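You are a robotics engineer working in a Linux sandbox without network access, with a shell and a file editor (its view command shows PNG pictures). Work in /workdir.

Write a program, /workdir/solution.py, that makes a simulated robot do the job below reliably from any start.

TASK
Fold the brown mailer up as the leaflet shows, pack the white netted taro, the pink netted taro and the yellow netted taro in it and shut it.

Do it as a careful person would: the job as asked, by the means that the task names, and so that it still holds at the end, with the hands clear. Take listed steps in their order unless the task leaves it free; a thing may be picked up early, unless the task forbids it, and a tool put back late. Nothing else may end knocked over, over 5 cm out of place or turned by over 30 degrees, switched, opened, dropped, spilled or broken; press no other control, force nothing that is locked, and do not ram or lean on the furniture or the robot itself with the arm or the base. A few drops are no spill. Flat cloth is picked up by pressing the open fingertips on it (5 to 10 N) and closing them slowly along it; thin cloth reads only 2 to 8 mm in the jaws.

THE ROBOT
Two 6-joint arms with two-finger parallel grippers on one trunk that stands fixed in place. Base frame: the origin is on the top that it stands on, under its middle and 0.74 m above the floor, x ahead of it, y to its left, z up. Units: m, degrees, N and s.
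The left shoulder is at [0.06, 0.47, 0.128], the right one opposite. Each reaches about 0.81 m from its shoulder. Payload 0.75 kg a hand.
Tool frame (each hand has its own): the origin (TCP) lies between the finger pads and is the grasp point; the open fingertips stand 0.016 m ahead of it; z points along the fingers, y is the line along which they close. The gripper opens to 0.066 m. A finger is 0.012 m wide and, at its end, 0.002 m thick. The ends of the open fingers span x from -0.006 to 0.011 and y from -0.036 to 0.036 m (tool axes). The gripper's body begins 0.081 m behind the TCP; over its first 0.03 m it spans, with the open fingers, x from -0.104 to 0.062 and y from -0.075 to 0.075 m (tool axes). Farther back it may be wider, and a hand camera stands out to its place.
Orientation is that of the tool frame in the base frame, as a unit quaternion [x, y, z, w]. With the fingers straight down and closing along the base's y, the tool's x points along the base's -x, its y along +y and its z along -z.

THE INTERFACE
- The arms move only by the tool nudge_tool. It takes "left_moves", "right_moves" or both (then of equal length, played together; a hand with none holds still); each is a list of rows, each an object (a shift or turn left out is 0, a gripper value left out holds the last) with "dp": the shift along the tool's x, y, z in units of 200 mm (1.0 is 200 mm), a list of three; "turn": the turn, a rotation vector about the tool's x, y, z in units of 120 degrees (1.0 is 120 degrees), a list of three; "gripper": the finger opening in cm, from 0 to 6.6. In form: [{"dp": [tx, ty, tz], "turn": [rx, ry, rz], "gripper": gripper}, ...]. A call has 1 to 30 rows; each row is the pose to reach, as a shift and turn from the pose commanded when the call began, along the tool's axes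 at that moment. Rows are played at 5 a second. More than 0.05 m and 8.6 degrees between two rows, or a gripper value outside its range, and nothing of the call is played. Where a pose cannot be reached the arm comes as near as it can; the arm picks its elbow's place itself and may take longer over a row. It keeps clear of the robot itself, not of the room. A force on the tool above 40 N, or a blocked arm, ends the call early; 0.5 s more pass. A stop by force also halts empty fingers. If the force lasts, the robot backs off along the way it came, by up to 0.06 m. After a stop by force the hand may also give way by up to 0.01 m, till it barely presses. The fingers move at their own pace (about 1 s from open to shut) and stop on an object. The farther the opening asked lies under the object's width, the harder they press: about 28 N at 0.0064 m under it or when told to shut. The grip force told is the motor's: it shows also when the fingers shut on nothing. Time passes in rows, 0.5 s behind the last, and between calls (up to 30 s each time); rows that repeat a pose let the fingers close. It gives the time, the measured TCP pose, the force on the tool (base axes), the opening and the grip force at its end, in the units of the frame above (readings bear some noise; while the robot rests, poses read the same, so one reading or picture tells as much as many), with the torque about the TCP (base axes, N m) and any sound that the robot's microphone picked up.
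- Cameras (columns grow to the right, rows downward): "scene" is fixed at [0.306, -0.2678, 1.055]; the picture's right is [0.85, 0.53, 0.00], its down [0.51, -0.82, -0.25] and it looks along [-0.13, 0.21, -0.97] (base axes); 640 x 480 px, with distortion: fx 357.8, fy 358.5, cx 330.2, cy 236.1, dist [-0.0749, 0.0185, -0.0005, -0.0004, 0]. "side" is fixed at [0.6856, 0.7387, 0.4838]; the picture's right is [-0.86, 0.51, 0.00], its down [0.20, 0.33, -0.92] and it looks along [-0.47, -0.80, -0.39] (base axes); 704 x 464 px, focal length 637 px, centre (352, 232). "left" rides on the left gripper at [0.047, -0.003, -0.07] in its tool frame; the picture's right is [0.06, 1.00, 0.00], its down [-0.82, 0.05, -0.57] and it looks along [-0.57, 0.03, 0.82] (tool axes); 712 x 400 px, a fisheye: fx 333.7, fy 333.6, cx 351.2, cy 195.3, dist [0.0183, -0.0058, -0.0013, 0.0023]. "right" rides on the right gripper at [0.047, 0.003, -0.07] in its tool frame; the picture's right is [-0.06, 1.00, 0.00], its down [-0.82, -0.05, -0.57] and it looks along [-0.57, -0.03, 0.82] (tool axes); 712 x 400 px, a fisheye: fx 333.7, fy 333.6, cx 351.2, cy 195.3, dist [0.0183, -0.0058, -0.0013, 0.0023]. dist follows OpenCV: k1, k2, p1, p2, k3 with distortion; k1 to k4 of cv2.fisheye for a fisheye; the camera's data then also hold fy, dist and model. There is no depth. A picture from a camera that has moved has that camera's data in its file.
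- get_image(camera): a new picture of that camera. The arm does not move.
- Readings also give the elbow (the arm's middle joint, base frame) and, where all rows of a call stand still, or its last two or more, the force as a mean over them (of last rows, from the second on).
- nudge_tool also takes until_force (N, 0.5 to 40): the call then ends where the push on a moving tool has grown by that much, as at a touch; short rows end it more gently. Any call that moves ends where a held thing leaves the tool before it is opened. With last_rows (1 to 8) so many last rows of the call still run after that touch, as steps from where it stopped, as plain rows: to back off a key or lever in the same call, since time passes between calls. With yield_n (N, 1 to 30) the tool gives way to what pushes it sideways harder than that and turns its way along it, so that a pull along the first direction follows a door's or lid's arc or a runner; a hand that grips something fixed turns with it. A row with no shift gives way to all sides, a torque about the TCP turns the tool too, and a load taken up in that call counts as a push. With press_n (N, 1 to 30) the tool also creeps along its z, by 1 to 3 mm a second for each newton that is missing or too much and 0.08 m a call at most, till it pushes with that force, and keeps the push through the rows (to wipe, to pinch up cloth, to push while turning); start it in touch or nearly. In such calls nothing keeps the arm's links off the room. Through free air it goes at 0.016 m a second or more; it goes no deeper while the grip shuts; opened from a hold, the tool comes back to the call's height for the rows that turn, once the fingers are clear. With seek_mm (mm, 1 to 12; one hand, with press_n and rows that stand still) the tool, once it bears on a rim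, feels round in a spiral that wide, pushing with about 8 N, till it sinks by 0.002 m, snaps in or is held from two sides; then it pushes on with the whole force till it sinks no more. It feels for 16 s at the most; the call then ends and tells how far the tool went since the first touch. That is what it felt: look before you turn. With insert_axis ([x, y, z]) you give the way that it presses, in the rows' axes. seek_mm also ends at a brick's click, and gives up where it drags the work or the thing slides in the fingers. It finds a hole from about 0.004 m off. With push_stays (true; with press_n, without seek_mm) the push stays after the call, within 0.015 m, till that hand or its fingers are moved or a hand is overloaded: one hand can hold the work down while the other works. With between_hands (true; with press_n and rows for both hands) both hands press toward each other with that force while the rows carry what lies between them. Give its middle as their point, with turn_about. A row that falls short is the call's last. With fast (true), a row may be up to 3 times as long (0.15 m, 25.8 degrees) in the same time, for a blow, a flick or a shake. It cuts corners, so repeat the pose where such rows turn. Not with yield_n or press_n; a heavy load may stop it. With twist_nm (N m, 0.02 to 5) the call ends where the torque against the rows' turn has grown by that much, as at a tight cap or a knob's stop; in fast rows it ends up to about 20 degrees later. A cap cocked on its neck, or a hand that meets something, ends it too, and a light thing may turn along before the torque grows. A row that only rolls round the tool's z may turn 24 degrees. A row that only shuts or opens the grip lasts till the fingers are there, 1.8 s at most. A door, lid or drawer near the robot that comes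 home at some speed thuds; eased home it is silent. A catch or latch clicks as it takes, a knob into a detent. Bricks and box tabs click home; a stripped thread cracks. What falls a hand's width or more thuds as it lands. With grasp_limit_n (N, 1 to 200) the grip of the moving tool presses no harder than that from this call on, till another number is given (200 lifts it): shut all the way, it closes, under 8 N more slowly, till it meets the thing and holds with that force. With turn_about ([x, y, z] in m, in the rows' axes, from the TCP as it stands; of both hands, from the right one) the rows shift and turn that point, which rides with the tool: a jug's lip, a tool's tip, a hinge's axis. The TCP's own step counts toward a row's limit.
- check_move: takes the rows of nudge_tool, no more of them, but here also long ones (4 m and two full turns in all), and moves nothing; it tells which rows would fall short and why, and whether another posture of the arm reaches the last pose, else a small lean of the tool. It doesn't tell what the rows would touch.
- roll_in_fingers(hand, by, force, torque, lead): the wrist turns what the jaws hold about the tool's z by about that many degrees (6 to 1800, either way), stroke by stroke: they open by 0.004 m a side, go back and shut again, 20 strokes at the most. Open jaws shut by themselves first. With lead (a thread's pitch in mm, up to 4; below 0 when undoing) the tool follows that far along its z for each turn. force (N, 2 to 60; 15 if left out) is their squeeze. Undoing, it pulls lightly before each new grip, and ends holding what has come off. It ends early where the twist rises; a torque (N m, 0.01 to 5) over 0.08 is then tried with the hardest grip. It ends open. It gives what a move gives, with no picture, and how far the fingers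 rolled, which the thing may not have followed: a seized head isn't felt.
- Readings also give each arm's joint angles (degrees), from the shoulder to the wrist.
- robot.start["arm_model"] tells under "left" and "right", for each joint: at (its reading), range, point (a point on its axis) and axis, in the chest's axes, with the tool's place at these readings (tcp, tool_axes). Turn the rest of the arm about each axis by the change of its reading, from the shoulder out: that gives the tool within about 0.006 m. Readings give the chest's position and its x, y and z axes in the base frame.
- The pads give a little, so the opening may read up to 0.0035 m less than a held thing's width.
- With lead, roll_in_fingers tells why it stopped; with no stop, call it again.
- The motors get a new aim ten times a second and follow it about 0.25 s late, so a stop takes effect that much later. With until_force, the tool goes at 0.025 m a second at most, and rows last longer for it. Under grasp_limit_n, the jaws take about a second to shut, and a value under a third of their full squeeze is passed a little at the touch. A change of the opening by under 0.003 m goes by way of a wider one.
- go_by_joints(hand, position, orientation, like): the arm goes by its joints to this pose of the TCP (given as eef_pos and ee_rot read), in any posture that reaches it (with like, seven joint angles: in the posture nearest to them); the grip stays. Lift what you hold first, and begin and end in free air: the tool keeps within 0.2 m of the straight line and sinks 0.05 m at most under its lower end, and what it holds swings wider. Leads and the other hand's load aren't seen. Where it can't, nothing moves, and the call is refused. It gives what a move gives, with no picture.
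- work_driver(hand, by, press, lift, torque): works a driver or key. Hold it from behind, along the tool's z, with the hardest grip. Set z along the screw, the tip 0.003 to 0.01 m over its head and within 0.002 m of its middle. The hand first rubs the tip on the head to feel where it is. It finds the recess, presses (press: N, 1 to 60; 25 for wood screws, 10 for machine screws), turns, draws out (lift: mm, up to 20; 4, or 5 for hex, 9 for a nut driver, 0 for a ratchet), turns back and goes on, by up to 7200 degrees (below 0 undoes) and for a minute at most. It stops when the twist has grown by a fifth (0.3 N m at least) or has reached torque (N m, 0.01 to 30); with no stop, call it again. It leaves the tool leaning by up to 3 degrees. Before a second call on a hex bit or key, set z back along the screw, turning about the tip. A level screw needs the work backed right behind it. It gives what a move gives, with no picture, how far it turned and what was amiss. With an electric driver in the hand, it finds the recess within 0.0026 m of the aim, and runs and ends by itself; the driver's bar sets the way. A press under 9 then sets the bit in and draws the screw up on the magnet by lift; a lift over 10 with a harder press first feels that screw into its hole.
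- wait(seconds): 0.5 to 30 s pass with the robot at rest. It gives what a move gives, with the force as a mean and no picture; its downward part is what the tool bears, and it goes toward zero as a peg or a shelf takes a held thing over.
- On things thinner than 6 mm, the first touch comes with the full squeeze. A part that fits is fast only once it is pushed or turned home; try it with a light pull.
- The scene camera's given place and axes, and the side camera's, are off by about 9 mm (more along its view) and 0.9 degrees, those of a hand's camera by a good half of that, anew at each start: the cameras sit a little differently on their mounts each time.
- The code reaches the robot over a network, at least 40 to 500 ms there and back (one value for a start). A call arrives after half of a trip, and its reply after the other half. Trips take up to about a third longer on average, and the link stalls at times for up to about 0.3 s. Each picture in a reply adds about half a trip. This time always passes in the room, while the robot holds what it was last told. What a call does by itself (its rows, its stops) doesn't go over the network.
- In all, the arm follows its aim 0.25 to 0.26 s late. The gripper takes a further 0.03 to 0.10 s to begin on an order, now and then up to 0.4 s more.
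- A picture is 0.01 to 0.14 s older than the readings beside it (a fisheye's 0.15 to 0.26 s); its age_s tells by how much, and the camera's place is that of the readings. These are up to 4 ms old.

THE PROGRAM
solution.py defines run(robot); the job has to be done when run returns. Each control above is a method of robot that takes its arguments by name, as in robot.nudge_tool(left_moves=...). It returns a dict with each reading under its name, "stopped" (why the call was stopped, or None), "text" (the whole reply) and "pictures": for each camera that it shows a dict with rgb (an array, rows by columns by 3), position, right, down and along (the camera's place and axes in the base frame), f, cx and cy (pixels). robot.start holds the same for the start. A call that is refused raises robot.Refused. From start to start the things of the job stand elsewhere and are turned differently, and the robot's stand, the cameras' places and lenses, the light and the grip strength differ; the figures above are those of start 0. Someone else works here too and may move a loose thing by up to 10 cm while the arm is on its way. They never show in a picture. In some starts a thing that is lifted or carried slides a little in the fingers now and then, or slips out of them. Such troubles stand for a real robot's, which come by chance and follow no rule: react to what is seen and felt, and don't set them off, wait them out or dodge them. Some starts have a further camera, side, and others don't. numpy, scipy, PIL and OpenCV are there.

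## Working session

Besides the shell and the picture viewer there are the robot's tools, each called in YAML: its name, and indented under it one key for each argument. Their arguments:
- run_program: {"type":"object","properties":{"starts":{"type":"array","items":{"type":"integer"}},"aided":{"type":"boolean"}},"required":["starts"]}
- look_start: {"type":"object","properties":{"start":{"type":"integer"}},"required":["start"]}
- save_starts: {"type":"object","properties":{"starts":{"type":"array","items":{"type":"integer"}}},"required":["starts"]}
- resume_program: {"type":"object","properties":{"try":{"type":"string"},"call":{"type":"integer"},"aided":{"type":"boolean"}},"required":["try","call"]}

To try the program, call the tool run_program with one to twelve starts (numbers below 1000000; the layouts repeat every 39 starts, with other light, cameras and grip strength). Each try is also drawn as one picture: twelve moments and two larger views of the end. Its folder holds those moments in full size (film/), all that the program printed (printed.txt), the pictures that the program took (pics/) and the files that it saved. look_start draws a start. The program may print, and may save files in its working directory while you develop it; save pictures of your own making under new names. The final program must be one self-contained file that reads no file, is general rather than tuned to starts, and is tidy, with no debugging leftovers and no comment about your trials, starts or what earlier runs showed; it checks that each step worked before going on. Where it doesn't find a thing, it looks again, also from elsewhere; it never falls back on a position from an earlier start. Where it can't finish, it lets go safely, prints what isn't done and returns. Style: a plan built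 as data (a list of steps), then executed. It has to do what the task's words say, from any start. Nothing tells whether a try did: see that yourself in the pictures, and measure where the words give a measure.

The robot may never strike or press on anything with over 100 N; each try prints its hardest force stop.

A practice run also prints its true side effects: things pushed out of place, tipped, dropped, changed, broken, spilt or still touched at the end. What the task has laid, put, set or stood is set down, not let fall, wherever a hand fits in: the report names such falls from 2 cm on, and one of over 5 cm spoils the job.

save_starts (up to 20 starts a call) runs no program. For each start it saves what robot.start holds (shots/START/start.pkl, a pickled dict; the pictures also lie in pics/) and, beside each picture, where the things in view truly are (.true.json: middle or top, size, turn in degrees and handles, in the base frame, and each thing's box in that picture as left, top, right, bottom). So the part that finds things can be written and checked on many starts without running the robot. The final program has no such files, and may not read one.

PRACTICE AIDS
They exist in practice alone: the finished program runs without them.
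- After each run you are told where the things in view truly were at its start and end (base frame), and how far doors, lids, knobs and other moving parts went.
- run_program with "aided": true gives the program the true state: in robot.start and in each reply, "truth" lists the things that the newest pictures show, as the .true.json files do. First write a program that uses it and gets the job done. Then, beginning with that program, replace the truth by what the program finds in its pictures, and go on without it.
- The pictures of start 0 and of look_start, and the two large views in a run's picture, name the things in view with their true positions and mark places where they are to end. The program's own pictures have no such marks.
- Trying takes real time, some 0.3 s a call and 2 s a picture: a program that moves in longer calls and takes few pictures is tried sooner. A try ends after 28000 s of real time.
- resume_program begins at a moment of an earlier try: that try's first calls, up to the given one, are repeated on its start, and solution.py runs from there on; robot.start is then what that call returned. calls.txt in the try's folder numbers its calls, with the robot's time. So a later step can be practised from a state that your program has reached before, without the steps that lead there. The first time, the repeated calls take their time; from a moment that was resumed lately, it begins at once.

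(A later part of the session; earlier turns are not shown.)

```bash
cd /workdir && sed -n 381,700p steps.py; cat plan.py
```

```text
        arms.go({hand: [shift(max(0, v), 0, 81) @ goal]}, step=20, carrying=True)
        self.set_down(hand, colour, goal)
        arms.go({hand: [shift(0, 0, 105) @ beside]})
        self.park(hand)

    # ------------------------------------------------------------ the front and back walls

    def drag(self):
        """Slides the blank under two fingertips."""
        arms = self.arms

        def tip(hand, box, z=None):
            """Without a height, a little below the card; nearer its shoulder the arm is stiffer."""
            T = box @ mirrored(fingers((130, -20, 0), 0, 0, 10), SIDE[hand])
            return shift(0, 0, np.interp(apart(T, shift(*shoulder(hand))), (250, 450), (-0.5, -4)) if z is None else z) @ T
        for hand in HANDS:
            arms.enter(hand, [tip(hand, self.box, 120), tip(hand, self.box)])
        arms.go({h: [(tip(h, self.box, 14), 8)] for h in HANDS})
        arms.settle(*HANDS)
        for hand in HANDS:
            arms[hand].pressing = True
        arms.go({h: [tip(h, self.box)] for h in HANDS}, step=5)
        arms.go({h: [tip(h, B) for B in slide(self.box, self.overhang())] for h in HANDS}, step=10, turn=3)
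        self.box = self.overhang()
        self.trace('dragged', *HANDS)
        arms.go({h: [shift(*(arms[h].aim - arms[h].true())[:2, 3], 0) @ arms[h].aim] for h in HANDS}, step=4)
        for hand in HANDS:
            arms[hand].pressing = False
        arms.go({h: [shift(0, 0, 15) @ arms[h].true(), tip(h, self.box, 120)] for h in HANDS})
        self.park(*HANDS)

    def raise_front(self, hand='right'):
        """Pinches the front wall from the side, where it stands out over the table's edge, and folds it up."""
        arms = self.arms

        def grip(angle):
            return self.front_grip(hand, angle, 80, -53)
        under = shift(0, 0, -12) @ grip(26)
        way = [shift(0, 0, 100) @ grip(60) @ shift(0, 0, -60), under @ shift(0, 0, -62), under]
        arms.enter(hand, way + [grip(a) for a in span(26, 137, 20)])
        arms.go({hand: [(way[1], 50), under]})
        arms.settle(hand)
        arms.go({hand: [(grip(26), 16)]}, step=3)
        self.grip_card(hand)
        arms.go({hand: [grip(a) for a in span(26, 136)]})
        self.trace('front', hand)
        arms.wait(5)
        arms.go({hand: [grip(a) for a in span(136, 80)]})
        self.fold['front'] = 78
        self.let_go(hand, 60, 30)

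    def upright_grip(self, angle):
        return self.front_grip('right', angle, 40, -8, 44)

    def set_front(self):
        """Overfolds the front wall till it stays upright."""
        self.hold_front('right', self.upright_grip(120), self.upright_grip(152), swing=-8, height=44)
        self.overfold('right', self.upright_grip, self.fold['front'], (140, 145, 149))
        self.fold['front'] = 87
        self.let_go('right')

    def ear_grip(self, wall, ear=None, along=10, low=0):
        """The left hand's grip on the back ear, bent so that the hand stays clear of the table."""
        ear = np.interp(wall, (0, 60, 105, 150), (45, 0, 0, -35)) if ear is None else ear
        return self.at('left', wall_turn(1, wall) @ about((95, 56.5, 0), (0, 0, -1), ear)
                       @ fingers((95 + along, 56.5 - low, 44.5), -90, 0, -62))

    def raise_back(self):
        """The right hand draws the lid out from under the pole and tips the mailer, so that a finger of the left
        gets under the back ear; by that ear the back wall is folded up."""
        arms, grip = self.arms, self.ear_grip
        self.hold_front('right', swing=-8, height=44)
        self.box = flat(345, 0, 90)
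        arms.go({'right': [self.upright_grip(88)]}, step=10)
        arms.go({'right': [self.box @ about((-98, 0, 0), (0, -1, 0), 8) @ inv(self.box) @ self.upright_grip(88)]}, turn=2)
        self.trace('tipped', 'right')

        def under(u, z):
            return shift(0, u - 105.6, z - 12) @ grip(0, 45, 15, 33)
        arms.enter('left', [shift(0, 0, 70) @ grip(10, 10) @ shift(0, 0, -70), under(170, 30), under(170, 7), under(136, 7),
                            grip(0), grip(60)] + [BENCH @ inv(self.box) @ grip(a) for a in span(60, 158, 20)])
        arms.go({'left': [under(170, 30), under(165, 10)]})
        arms.settle('left')
        arms.go({'left': [under(136, 10)]}, step=10)
        arms.go({'right': [self.upright_grip(88)]}, turn=2)
        arms.go({'left': [under(128, 16), grip(0, 45, 10, 33)]}, step=6)
        arms.go({'left': [(grip(0), 8)]}, step=5)
        self.grip_card('left')
        self.trace('pinched', 'left')
        arms.go({'left': [grip(a) for a in span(0, 70)]})
        self.box, self.fold['back'] = BENCH, 70
        arms.go({'right': [self.upright_grip(88)], 'left': [grip(70)]}, step=10)
        self.let_go('right', 60)
        self.overfold('left', grip, 70, (142, 149, 156))
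        self.fold['back'] = 85
        self.let_go('left')

    def set_back(self):
        """Overfolds the back wall once more."""
        self.centre()
        self.hold_lid('right', 85)
        grip = self.ear_grip(85)
        self.arms.enter('left', [grip @ shift(0, 0, -90), grip] + [self.ear_grip(a) for a in span(85, 160, 20)])
        self.pinch('left', grip)
        self.let_go('right', 95)
        self.overfold('left', self.ear_grip, 85, (142, 150, 159), 25)
        self.let_go('left')

    # ------------------------------------------------------------ the ears and the side walls

    def fold_ear(self, hand, ear):
        """One hand holds the ear's wall; a fingertip of the other sweeps the ear well inward."""
        arms, sign = self.arms, 1 if ear == 'back ear' else -1
        self.centre()
        if sign > 0:
            self.hold_lid(OTHER[hand], 90)
        else:
            self.hold_front(OTHER[hand])

        def tip(angle, gap=3.5, radius=42):
            turn = about((95, 56.5 * sign, 0), (0, 0, -sign), angle)
            return self.at(hand, fingers(apply(turn, (95 + radius, (56.5 + gap) * sign, 27)), -96 - 6 * sign, 0, -55))
        first = tip(0, 26, 38)
        way = [shift(0, 0, 60) @ first @ shift(0, 0, -50), first @ shift(0, 0, -25), first]
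        push = [tip(a) for a in span(-10, 140, 10)]
        arms.enter(hand, way + push)
        arms.go({hand: [(way[1], 0), first]})
        arms.settle(hand)
        arms.go({hand: push}, step=8)
        arms.wait(10)
        self.trace('ear', hand)
        arms.go({hand: [tip(a) for a in span(140, 70, 10)] + [tip(70) @ shift(0, 0, -60)]}, step=12)
        self.fold[ear, SIDE[hand]] = 80
        self.park(hand)
        self.let_go(OTHER[hand], 95)

    def roll_side(self, hand):
        """The other hand holds the lid and tips the mailer, so that a finger gets under the side flap; that finger
        lifts the flap and rolls it over the ears. A flap that has sprung back is caught between the open fingers."""
        arms, holder, side = self.arms, OTHER[hand], SIDE[hand]
        self.centre()
        self.hold_lid(holder, 91)

        def tip(point, slope, opening=0, finger=-1):
            return self.at(hand, fingers((point[0], -15, point[1]), 0, slope - 90, 10, finger * opening / 2)), opening

        def roll(total):
            top = np.interp(total, (20, 100, 150, 175), (10, 85, 85, 72))
            point = flap_point(90, top, total - top, np.interp(total, (20, 105, 145), (38, 42, 54)))
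            slope = np.interp(total, (20, 60, 100, 150), (50, 46, 58, 90))
            return tip(point, slope, min(OPEN, (np.interp(total, (130, 170), (104, 101.5)) - point[0]) / sind(slope)))
        if self.fold['top', side] + self.fold['inner', side] < 55:
            way = [tip((255, 90), 40), tip((255, 20), 40), tip((208, 20), 40)]
            rise = [tip(flap_point(a, 10, 10, 38), np.interp(a, (20, 60), (40, 50)), np.interp(a, (45, 90), (0, OPEN)))
                    for a in span(5, 90, 5)] + [roll(a) for a in span(20, 100, 8)]
            tipped = 9
        else:
            way = [tip((210, 90), 30, OPEN, 1), tip((200, 22), 30, OPEN, 1), tip((150, 22), 30, OPEN, 1)]
            rise = [tip((99.8 + 55 * cosd(a), 1.5 + 55 * sind(a)), np.interp(a, (45, 90), (30, 50)), OPEN, 1) for a in span(30, 90)]
            tipped = 0
        down = [roll(a) for a in span(92, 156, 8)], [roll(a) for a in span(156, 180, 8)]
        arms.enter(hand, [T for T, _ in way + rise + down[0] + down[1]])
        held = arms[holder].aim
        arms.go({holder: [self.box @ about((-98 * side, 0, 0), (0, -side, 0), tipped) @ inv(self.box) @ held]}, turn=2)
        arms.go({hand: way[:2]})
        arms.settle(hand)
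        arms.go({hand: way[2:]}, step=8)
        self.trace('under', hand)
        arms.go({holder: [held], hand: rise[:1]}, turn=2, step=8)
        arms.go({hand: rise[1:] + down[0]}, step=8)
        arms.wait(4)
        self.trace('dwelt', hand)
        arms.clicks = 0
        arms.go({hand: down[1]}, step=8)
        self.trace('rolled', hand)
        self.latch(hand)
        clear = shift(0, 0, 110 - arms[hand].aim[2, 3]) @ arms[hand].aim
        arms.go({hand: [clear, shift(0, 70 * side, 10) @ clear]}, step=15)
        self.fold.update({(name, side): angle for name, angle in LATCHED.items()})
        self.seat(hand, -20, 60)
        if not arms.clicks:
            self.seat(hand, -5, 57)
        self.park(hand)
        self.let_go(holder, 95)

    def latch(self, hand):
        """Squeezes a rolled side wall and strokes it down till its tabs click into the floor."""
        arms, start = self.arms, self.arms[hand].aim
        for squeeze in (8, 8, 12, 8):
            arms.go({hand: [start]}, step=3)
            arms.go({hand: [(None, 0)]}, grasp_limit_n=squeeze)
            self.trace('squeezed', hand)
            if arms.opening(hand) < 6:
                raise Failed('the side flap is not between the fingers')
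            arms[hand].pressing = True
            for depth in (3, 6, 9, 12):
                if not arms.clicks and arms.force(hand)[2] < 26:
                    arms.go({hand: [shift(0, 0, -depth) @ start]}, step=1.5)
                    arms.wait(3)
                    self.trace('stroke', hand)
            arms.wait(6)
            arms.go({hand: [shift(0, 0, -2) @ start]}, step=3)
            arms[hand].pressing = False
            if arms.clicks:
                break
            arms.go({hand: [(None, 12)]})
        arms.go({hand: [(None, 30)]}, grasp_limit_n=200)
        self.trace('opened', hand)

    def seat(self, hand, v, down):
        """Presses a side wall down, so that its tabs go into the slots of the floor."""
        arms = self.arms

        def tip(z):
            return self.at(hand, fingers((91.5, v, z), -25, 0, 0))
        arms.enter(hand, [tip(110), tip(60)])
        arms.go({hand: [(tip(74), 0)]})
        arms.settle(hand)
        arms[hand].pressing = True
        for z in span(67, down, 2.5):
            arms.go({hand: [tip(z)]}, step=2)
        self.trace('seat', hand)
        arms.wait(8)
        arms.go({hand: [tip(72)]}, step=4)
        arms[hand].pressing = False
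        arms.go({hand: [tip(105), shift(20, 90 * SIDE[hand], 0) @ tip(105)]})

    # ------------------------------------------------------------ the lid

    def fold_wing(self, hand):
        arms = self.arms
        self.centre()
        self.hold_lid(OTHER[hand], 88)

        def tip(angle, gap=3.5):
            radius = np.interp(angle, (0, 50, 100, 150), (42, 54, 46, 42))
            point = apply(about((87, 56.5, 0), (0, 0, -1), angle), (87 + radius, 56.5 + gap, 130))
            return self.at(hand, fingers(point, 90 - np.interp(angle, (60, 150), (0, 25)), 0, 65))
        first = tip(0, 22)
        push = [tip(a) for a in span(-10, 152, 10)]
        arms.enter(hand, [first @ shift(0, 0, -60), first] + push)
        arms.go({hand: [(first, 0)]})
        arms.settle(hand)
        arms.go({hand: push[:7]}, step=4)
        arms.go({hand: push[7:]}, step=6)
        arms.wait(12)
        self.trace('wing', hand)
        arms.go({hand: [tip(a) for a in span(152, 80, 10)] + [tip(80) @ shift(0, 0, -60)]}, step=12)
        self.fold['wing', SIDE[hand]] = 85
        self.park(hand)
        self.let_go(OTHER[hand], 95)

    def bend_tuck(self, hand='right'):
        arms = self.arms
        self.centre()

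        def grip(angle):
            return self.at(hand, about((0, 56.5, 175), (1, 0, 0), angle) @ fingers((30, 56.5, 190), -90, 0, -30))
        arms.enter(hand, [grip(0) @ shift(0, 0, -70)] + [grip(a) for a in span(-20, 100, 20)])
        arms.go({hand: [(None, 50)]})
        self.pinch(hand, grip(0))
        arms.go({hand: [grip(a) for a in span(0, 100)]})
        self.trace('tuck', hand)
        arms.go({hand: [grip(a) for a in span(100, 55)]})
        self.fold['tuck'] = 55
        self.let_go(hand)

    def shut(self, hand='right'):
        """One hand straddles lid and tuck flap and steers the flap in behind the front wall; the other backs the box."""
        arms, holder = self.arms, OTHER[hand]
        self.centre()

        def straddle(lid, tuck, gap=0, behind=0):
            P = panel_poses({'back': 90, 'lid': lid, 'tuck': tuck})
            front, rear = apply(P['tuck'], (-35, 230 + 36, -gap)), apply(P['lid'], (-35, 119.7 + 76, -behind))
            line = front - rear
            tilt = np.degrees(np.arctan2(line[2], -line[1]))
            opening = min(OPEN, np.linalg.norm(line))
            return self.at(hand, fingers(front, -90, tilt, -15, opening / 2)), opening

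        def press(lid, tilt):
            point = apply(panel_poses({'back': 90, 'lid': lid})['lid'], (-35, 119.7 + 80, 0))
            return self.at(hand, fingers(point, -90, tilt, -15, -OPEN / 2)), OPEN
        way = [straddle(0, 50, 8, 26), straddle(10, 65, 0, 22), straddle(20, 75, 0, 15), straddle(30, 82, 0, 7), straddle(40, 88)]
        bend = [straddle(*a) for a in ((42, 100), (44, 110), (46, 116), (54, 116), (61, 115), (67, 112))]
        down = [press(69, -15), press(76, 0), press(84, 6), press(90, 8), press(93, 8)]
        above = way[0][0] @ shift(0, 0, -50)
        arms.enter(hand, [shift(0, 170 * SIDE[hand], 20) @ above, above] + [T for T, _ in way + bend + down])
        arms.go({hand: [above, (None, way[0][1]), way[0]]})
        arms.settle(hand)
        arms.go({hand: way[1:]}, step=5, turn=3)
        self.fold.update(lid=40, tuck=88)
        self.trace('over', hand)
        stop = self.at(holder, fingers((42, 58, 40), 115, 0, 50, -2))
        away = [shift(-12, 0, 0) @ stop, shift(-12, 0, 0) @ stop @ shift(0, 0, -150)]
        arms.enter(holder, away[::-1] + [stop])
        arms.go({holder: [(away[0], 0)]})
        arms.go({holder: [stop]}, step=4)
        arms.settle(holder)
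        for k, w in enumerate(bend):
            arms.go({hand: [w]}, step=5, turn=3)
            arms.settle(hand, within=1.5)
            if k > 2: self.trace(f'bend{k}', hand)
        arms[hand].pressing = True
        for k, w in enumerate(down):
            arms.go({hand: [w]}, step=5, turn=3)
            if k % 2 == 0: self.trace(f'down{k}', hand)
        arms.wait(15)
        self.fold.update(lid=90, tuck=90)
        arms.go({holder: away})
        arms[hand].pressing = False
        arms.go({hand: [shift(0, 0, 70) @ arms[hand].aim]}, step=10)
        self.park(*HANDS)


# ---------------------------------------------------------------- the plan
# A step's creases are looked for after it; done tells from what was last seen whether it has worked.

Step = namedtuple('Step', 'what act arguments creases done')
ATTEMPTS = 4


def folding(what, act, arguments, crease, least, *others):
    return Step(what, act, arguments, (crease, *others), lambda job, *_: job.fold[crease] >= least)


PLAN = [
    Step('find the flat mailer', Job.survey, (), (), lambda job: job.box is not None),
    *[Step(f'find the {c} taro', Job.find, (c,), (), lambda job, c: c in job.taros) for c in COLOURS],
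    *[Step(f'move the {c} taro out of the way', Job.put_aside, (c,), (), Job.is_clear) for c in COLOURS],
    Step("slide the mailer to the table's edge", Job.drag, (), (), Job.overhangs),
    folding('fold up the front wall', Job.raise_front, (), 'front', 50),
    folding('make the front wall stay upright', Job.set_front, (), 'front', 84),
    folding('fold up the back wall', Job.raise_back, (), 'back', 45),
    folding('make the back wall stay upright', Job.set_back, (), 'back', 80),
    *[folding(f'fold in the {hand} {ear}', Job.fold_ear, (hand, ear), (ear, SIDE[hand]), 68)
      for ear in ('back ear', 'front ear') for hand in HANDS],
    *[folding(f'roll over and lock the {hand} side wall', Job.roll_side, (hand,), ('outer', SIDE[hand]), 78,
              ('top', SIDE[hand]), ('inner', SIDE[hand])) for hand in HANDS[::-1]],
    *[Step(f'pack the {c} taro', Job.pack, (c, *spot), (), lambda job, c, *_: job.is_packed(c))
      for c, spot in zip(COLOURS, ((-45, -6), (0, 19), (45, -6)))],
    *[folding(f'fold in the {hand} wing of the lid', Job.fold_wing, (hand,), ('wing', SIDE[hand]), 68) for hand in HANDS[::-1]],
    folding('bend the tuck flap', Job.bend_tuck, (), 'tuck', 42),
    folding('shut the lid', Job.shut, (), 'lid', 84, ('wing', 1), ('wing', -1)),
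]


def carry_out(job, step):
    """Tries a step till it is seen to have worked."""
    def went_well(action, *arguments):
        try:
            action(job, *arguments)
            return True
        except (Failed, job.robot.Refused) as trouble:
            print(f'Trouble in "{step.what}": {trouble}')
            return False
    for _ in range(ATTEMPTS):
        if step.done(job, *step.arguments):
            return True
        went_well(step.act, *step.arguments)
        went_well(Job.recover)
        if job.box is not None and not (went_well(Job.look, *step.creases) or went_well(Job.look_from_elsewhere)):
            return False
    return step.done(job, *step.arguments)


def run(robot):
    job = Job(robot)
    for number, step in enumerate(PLAN):
        if not carry_out(job, step):
            print('Not done: ' + '; '.join(rest.what for rest in PLAN[number:]))
            return
    print('The mailer is folded, packed and shut.')
```

```bash
cd /workdir && cat devkit.py mk.py lg.py lib2.py ed.py t19.py
```

```text
# ================================================================ development aids
import pickle, base64, time, sys, traceback
KEY={'front wall':'front','back wall':'back','lid':'lid','tuck flap':'tuck',**{f'{w} {a}':(b,s) for w,s in(('right',1),('left',-1)) for a,b in (('front ear','front ear'),('back ear','back ear'),('outer wall','outer'),('wall top','top'),('inner wall','inner'),('lid wing','wing'))}}
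def short(k): return k if isinstance(k,str) else ''.join(w[0] for w in k[0].split())+'-+'[k[1]>0]
DRY=False;TRUTH=False;VAR={}
class Counted:
    def __init__(s,r,n=0): s.r=r;s.n=n;s.start=r.start;s.Refused=r.Refused;s.known={};s.prev={};s.G=np.eye(4);s.take(r.start)
    def take(s,o):
        if o.get('truth'): s.truth=o['truth'];s.known.update({t['name']:t for t in s.truth})
    def __getattr__(s,k):
        f=getattr(s.r,k)
        def g(**kw):
            s.n+=1;o=f(**kw);s.take(o)
            for l in o.get('text','').splitlines():
                if l.startswith('heard'): print('   #%d'%s.n,l[:60])
            if o.get('stopped'): print('   #%d stopped'%s.n,o['stopped'][:110])
            return o
        return g
    def box(s): return s.G@true_box(s.truth if any(t['name']=='brown mailer' for t in s.truth) else s.known.values())
    def fold(s): return {KEY[n[13:]]:t['now'] for n,t in s.known.items() if n[13:] in KEY}
    def taros(s): return {k:s.G@T for k,T in true_taros(s.known.values()).items()}
def true_box(truth):
    F={'front wall':(0,-56.5),'back wall':(0,56.5),'left outer wall':(-98.3,0),'right outer wall':(98.3,0)};a=[];b=[];y=None
    for t in truth:
        if t['name']=='brown mailer': y=np.radians(t['yaw']);a.append(0);b.append(complex(*t['centre'][:2])*1e3)
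        elif t['name'][13:] in F: a.append(complex(*F[t['name'][13:]]));b.append(complex(*t['pivot'][:2])*1e3)
    a=np.array(a);b=np.array(b);r=((b-b.mean())*np.conj(a-a.mean())).sum()+(np.exp(1j*y)*4000 if y is not None else 0);r/=abs(r);c=b.mean()-r*a.mean()
    return pose(rz(np.angle(r)),[c.real,c.imag,0])
def true_taros(truth): return {t['name'].split()[0]:flat(t['centre'][0]*1e3,t['centre'][1]*1e3,t['yaw']) for t in truth if t['name'].endswith('netted taro') and 'goal' not in t['name']}
def xyw(T): return np.r_[T[:2,3],yaw_of(T)]
def fm(v,d=0): return '('+' '.join(f'{x:.{d}f}' for x in v)+')'
def show(tag,J,hs=()):
    R=J.robot;A=J.arms;o=[]
    if R.known:
        o.append('d'+fm(xyw(inv(J.box)@R.box())));t=R.known['brown mailer']['tilt'];o+=[f't{t}']*(t>0)
        for k,v in R.fold().items():
            if abs(v-R.prev.get(k,0))>2.5: R.prev[k]=v;o.append(f'{short(k)}={v:.0f}')
    for h in hs:
        P=[2.7,0,16];e=apply(inv(J.box)@A[h].true(),P)-apply(inv(J.box)@A[h].aim,P)
        o.append(f'|e{fm(e)} F{fm(J.box[:3,:3].T@A.force(h))} g{A.opening(h):.0f}')
    print(f"[{tag} #{R.n}]",' '.join(o))
def _trace(J,tag,*hs):
    if DRY: return
    if J.robot.known: J.arms.call('get_image',camera='scene')
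    show(tag,J,hs)
def _note(J,c,score,T):
    e=xyw(inv(J.robot.taros()[c])@T) if c in J.robot.taros() else np.zeros(3);e[2]=wrap(e[2],180);print(f'   {c} {score:.2f} err{fm(e)}')
Job.trace=_trace;Job.note=_note
_look,_survey,_view=Job.look,Job.survey,Job.view
def _survey2(J):
    R=J.robot
    if DRY: J.jump_home();J.box=R.box();J.edge=356;J.scene=np.eye(4);return
    _survey(J)
    if R.known: R.G=J.box@inv(R.box())
    print('survey',fm(xyw(J.box)),'edge',J.edge,'gauge',fm(xyw(R.G),1))
def _view2(J,c):
    if DRY: return J
    v=_view(J,c);R=J.robot;J.seen.append(dict(n=R.n,camera=c,T=v.T.copy(),doubt=v.doubt,lens={k:x for k,x in v.lens.items() if k!='rgb'},png=cv2.imencode('.png',v.lens['rgb'])[1],taros=R.taros()));return v
def _look2(J,*creases,**kw):
    R=J.robot
    if DRY: return
    guess=J.box,dict(J.fold);k=len(J.seen)
    try: _look(J,*creases,**kw)
    finally:
        B,F=(R.box(),R.fold()) if R.known else (None,None);J.looks.append(dict(n=R.n,views=list(range(k,len(J.seen))),guess=guess,creases=creases,locked=set(J.locked),box=B,fold=F,got=(J.box,dict(J.fold))))
    if not R.known: print(f'[look #{R.n}]',fm(xyw(J.box)),' '.join(f'{short(k)}={J.fold[k]:.0f}' for k in creases));return
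    show('look '+fm(xyw(B))+''.join(f' !{short(k)}{J.fold.get(k,0)-F[k]:+.0f}' for k in F if abs(J.fold.get(k,0)-F[k])>(3 if k in('front','back','lid') else 7)),J)
    if TRUTH: J.box,J.fold=B,{**J.fold,**F}
Job.survey=_survey2;Job.look=_look2;Job.view=_view2;Job.seen=[];Job.looks=[];Job.last=None
_find_taro=find_taro
def find_taro(view,colour,near=None,within=150):
    if not DRY: return _find_taro(view,colour,near,within)
    T=view.taros.get(colour,view.robot.taros()[colour])
    return 1,T if within==150 else flat(*near,0)
def mark(name,J):
    A=J.arms
    pickle.dump(dict(n=J.robot.n,arm={h:A[h].__dict__ for h in HANDS},reply={k:v for k,v in A.reply.items() if k!='pictures'},R={k:getattr(J.robot,k) for k in('G','known','prev')},
        job={k:v for k,v in J.__dict__.items() if k not in('robot','arms')}),open(f'mark_{name}.pkl','wb'))
def begin(robot):
    S=pickle.loads(base64.b64decode(STATE)) if 'STATE' in globals() else None
    J=Job.last=Job(Counted(robot,S['n'] if S else 0))
    if S:
        J.__dict__.update(S['job']);J.robot.__dict__.update(S['R'])
        for h in HANDS: J.arms[h].__dict__.update(S['arm'][h])
    return J
def play(J,first=0,last=99):
    out=sys.stdout
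    if not DRY: sys.stdout=open('log.txt','w',buffering=1)
    try:
        for k,step in list(enumerate(PLAN))[first:last+1]:
            print('==',k,step.what)
            def act(*a):
                try: getattr(Job,step.act.__name__.strip('_2'))(*a)
                except Exception as e: print('EXC',repr(e)[:60],[f'{f.name}:{f.lineno}' for f in traceback.extract_tb(e.__traceback__)][1:5],file=sys.stderr if DRY else sys.stdout);raise
            if not carry_out(J,step._replace(act=act)): print('GAVE UP',k,file=sys.stderr if DRY else sys.stdout);break
            mark(k,J)
        else: print('ALL DONE')
    except Exception as e:
        print('CRASH',repr(e)[:200],[f'{f.name}:{f.lineno}' for f in traceback.extract_tb(e.__traceback__)][1:6],file=sys.stderr if DRY else sys.stdout)
    if J.robot.known and not DRY: print('END',{short(k):round(v) for k,v in J.robot.fold().items()},[fm(xyw(inv(J.robot.box())@T)) for T in J.robot.taros().values()])
    sys.stdout=out;pickle.dump((J.seen,J.looks),open('seen.pkl','wb'))
def pick_var(robot,options):
    VAR.update(options[int(abs(robot.start['left_eef_pos'][0])*1e4)%len(options)]);print(VAR)
"""mk.py exp.py [RUN MARK [START]]: builds solution.py, embedding a saved state"""
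import sys,glob,base64,pickle,os,subprocess
parts=[p for p in ('core.py','model.py','see.py','steps.py','plan.py','devkit.py') if os.path.exists(p)]
src=''.join(open(p).read() for p in parts);n='6'
if len(sys.argv)>3:
    run=sorted(glob.glob(f'runs/{int(sys.argv[2]):03d}_start'+(sys.argv[4] if len(sys.argv)>4 else '*')))[0];b=open(f'{run}/mark_{sys.argv[3]}.pkl','rb').read()
    src+=f"STATE={base64.b64encode(b)!r}\n";print('resume',run.split('/')[1],'call',pickle.loads(b)['n'])
open('solution.py','w').write(src+open(sys.argv[1]).read())
"""lg.py RUN [START] [first] [last]: troubles of all starts, or part of one log"""
import sys,glob,re
run=int(sys.argv[1])
if len(sys.argv)==2:
    for f in sorted(glob.glob(f'runs/{run:03d}_start*/log.txt')):
        print('--',f.split('/')[1]);k=''
        for l in open(f):
            if l.startswith('=='): k=l.split()[1]
            elif re.match('Trouble|GAVE|CRASH|END|ALL',l) or 'stopped' in l and 'left the tool' not in l: print(' ',k,re.sub('Trouble in ".*?": ','',l.strip())[:230])
else:
    a=int(sys.argv[3]) if len(sys.argv)>3 else 0;b=int(sys.argv[4]) if len(sys.argv)>4 else a if len(sys.argv)>3 else 99;k=0
    for l in open(f'runs/{run:03d}_start{sys.argv[2]}/log.txt'):
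        if l.startswith('=='): k=int(l.split()[1])
        if a<=k<=b: print(l.rstrip()[:170])
import pickle,glob,json,time
for _p in ('core.py','model.py','see.py','steps.py','plan.py','devkit.py'): exec(compile(open('/workdir/'+_p).read(),_p,'exec'))
from dev import truth,start
np.set_printoptions(precision=2,suppress=True,linewidth=200)
def draw(view,box,fold,reach=3,zoom=1):
    im=view.lens['rgb'][...,::-1].copy();im=cv2.resize(im,None,fx=zoom,fy=zoom,interpolation=cv2.INTER_CUBIC)
    _,n,P,px,nr=silhouette(view,box,fold);d,ok=view.edges(px,nr,reach)
    for p,a,b in zip(px,d,ok): cv2.circle(im,tuple(np.round((p+.5)*zoom-.5).astype(int).tolist()),1,(0,255,0) if b and abs(a)<1.5 else (0,255,255) if b else (0,0,255),-1)
    return im
def sheet(ims,cols,f='/workdir/v/a.png',W=None):
    W=W or 2000//cols;out=[]
    for im in ims:
        k=W/im.shape[1];out.append(cv2.resize(im,None,fx=k,fy=k,interpolation=cv2.INTER_AREA))
    H=max(i.shape[0] for i in out);out=[np.pad(i,((0,H-i.shape[0]),(0,W-i.shape[1]),(0,0))) for i in out]
    while len(out)%cols: out.append(out[0]*0)
    cv2.imwrite(f,np.vstack([np.hstack(out[i:i+cols]) for i in range(0,len(out),cols)]))
def xyw(T): return np.r_[T[:2,3],yaw_of(T)]
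def load(run,n):
    seen,looks=pickle.load(open(glob.glob(f'/workdir/runs/{run:03d}_start{n}/seen.pkl')[0],'rb'));return seen,looks
def mkview(s): return View(dict(s['lens'],rgb=cv2.imdecode(s['png'],1)),s['T'].copy(),s['doubt'])
class F:
    def __init__(s,p): s.p=p;s.s=open(p).read()
    def sub(s,a,b,n=1):
        assert s.s.count(a)>=1 and (n==0 or s.s.count(a)==1),(s.s.count(a),a)
        s.s=s.s.replace(a,b);return s
    def between(s,a,b,new):
        i=s.s.index(a);j=s.s.index(b,i) if b else len(s.s);s.s=s.s[:i]+new+s.s[j:];return s
    def __enter__(s): return s
    def __exit__(s,e,*a):
        if e is None: open(s.p,'w').write(s.s)
from lib2 import *
rng=np.random.default_rng(0)
def test(L,seen,box,fold,creases,tag):
    views=[mkview(seen[i]) for i in L['views']];t=time.time()
    b,f=search(views,box,fold,creases);t=time.time()-t
    slack={'place':8,'yaw':3,**{k:3 for k in fold},**{k:10 for k in creases}}
    b,f2,share,cov=fit(views,b,f,slack,(8,5,3))
    print(L['n'],tag,'d',fm(xyw(inv(b)@L['box'])),' '.join(f"{short(k)}={L['fold'][k]:.0f}/{f[k]:.0f}/{f2[k]:.0f}" for k in creases),'!',[f"{short(k)}{f2[k]-v:+.0f}" for k,v in L['fold'].items() if k not in creases and abs(f2[k]-v)>4],f'{share:.2f} {t:.1f}s')
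for run,n in ((42,19),(42,32),(43,19)):
    seen,looks=load(run,n)
    for L in looks[1:]:
        F=dict(L['fold']);cr=[c for c in L['creases'] if c not in('lid',)]
        if any('outer' in c for c in cr):
            s=cr[-1][1];cr=[('outer',s),('top',s),('inner',s)];F.update(dict(zip(cr,(90,80,100))))
        elif any('ear' in c for c in cr):
            cr=[(e,s) for e in('front ear','back ear') for s in(1,-1)];F.update({c:80 if F[c]<40 else -8 for c in cr})
        else: F.update({c:20 for c in cr})
        a=rng.uniform(0,6.28);test(L,seen,L['box']@flat(100*np.cos(a),100*np.sin(a),rng.uniform(-20,20)) if L['n']%2 else L['box']@flat(4,5,2),F,cr,'far' if L['n']%2 else 'near')
```

```bash
cd /workdir && OMP_NUM_THREADS=1 timeout 500 python t19.py 2>&1 | tail -50
```

```text
175 far d (-0 -0 0)  ! [] 0.98 7.8s
197 far d (-1 -0 0) front=78/85/79 ! [] 0.97 8.4s
224 near d (-0 -1 0) front=86/85/86 ! [] 0.97 11.3s
271 far d (-0 0 -0) back=88/85/88 be+=-6/-13/-6 ! [] 0.98 9.0s
311 far d (-0 -0 0) be+=83/99/83 fe+=80/20/15 ! [] 0.97 9.2s
348 near d (-0 0 0) be-=83/92/81 fe-=77/20/16 ! [] 0.97 6.3s
399 far d (-1 -0 -0) o-=48/64/54 t-=39/-6/-3 i-=62/100/100 ! [] 0.91 13.8s
449 far d (-1 1 -0) o+=42/64/46 t+=36/-6/-2 i+=62/99/98 ! [] 0.86 10.2s
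184 near d (-1 -0 0)  ! [] 0.97 7.6s
206 near d (0 -0 -0) front=78/71/78 ! [] 0.97 6.0s
233 far d (-0 0 -0) front=87/85/87 ! [] 0.96 5.7s
281 far d (-0 0 -0) back=86/85/87 be+=-6/-6/-6 ! [] 0.97 9.3s
321 far d (-1 0 -0) be+=80/20/16 fe+=85/99/89 ! [] 0.97 13.0s
361 far d (-1 -0 -0) be-=80/20/22 fe-=83/106/88 ! [] 0.96 11.5s
408 near d (-1 -0 -0) o-=43/50/48 t-=38/1/-0 i-=60/99/96 ! [] 0.93 7.3s
458 near d (-1 -0 -0) o+=90/92/86 t+=81/80/82 i+=98/100/104 ! [] 0.93 6.3s
462 near d (-0 -0 -0) o+=90/90/89 t+=78/80/76 i+=101/100/104 ! [] 0.98 5.9s
```

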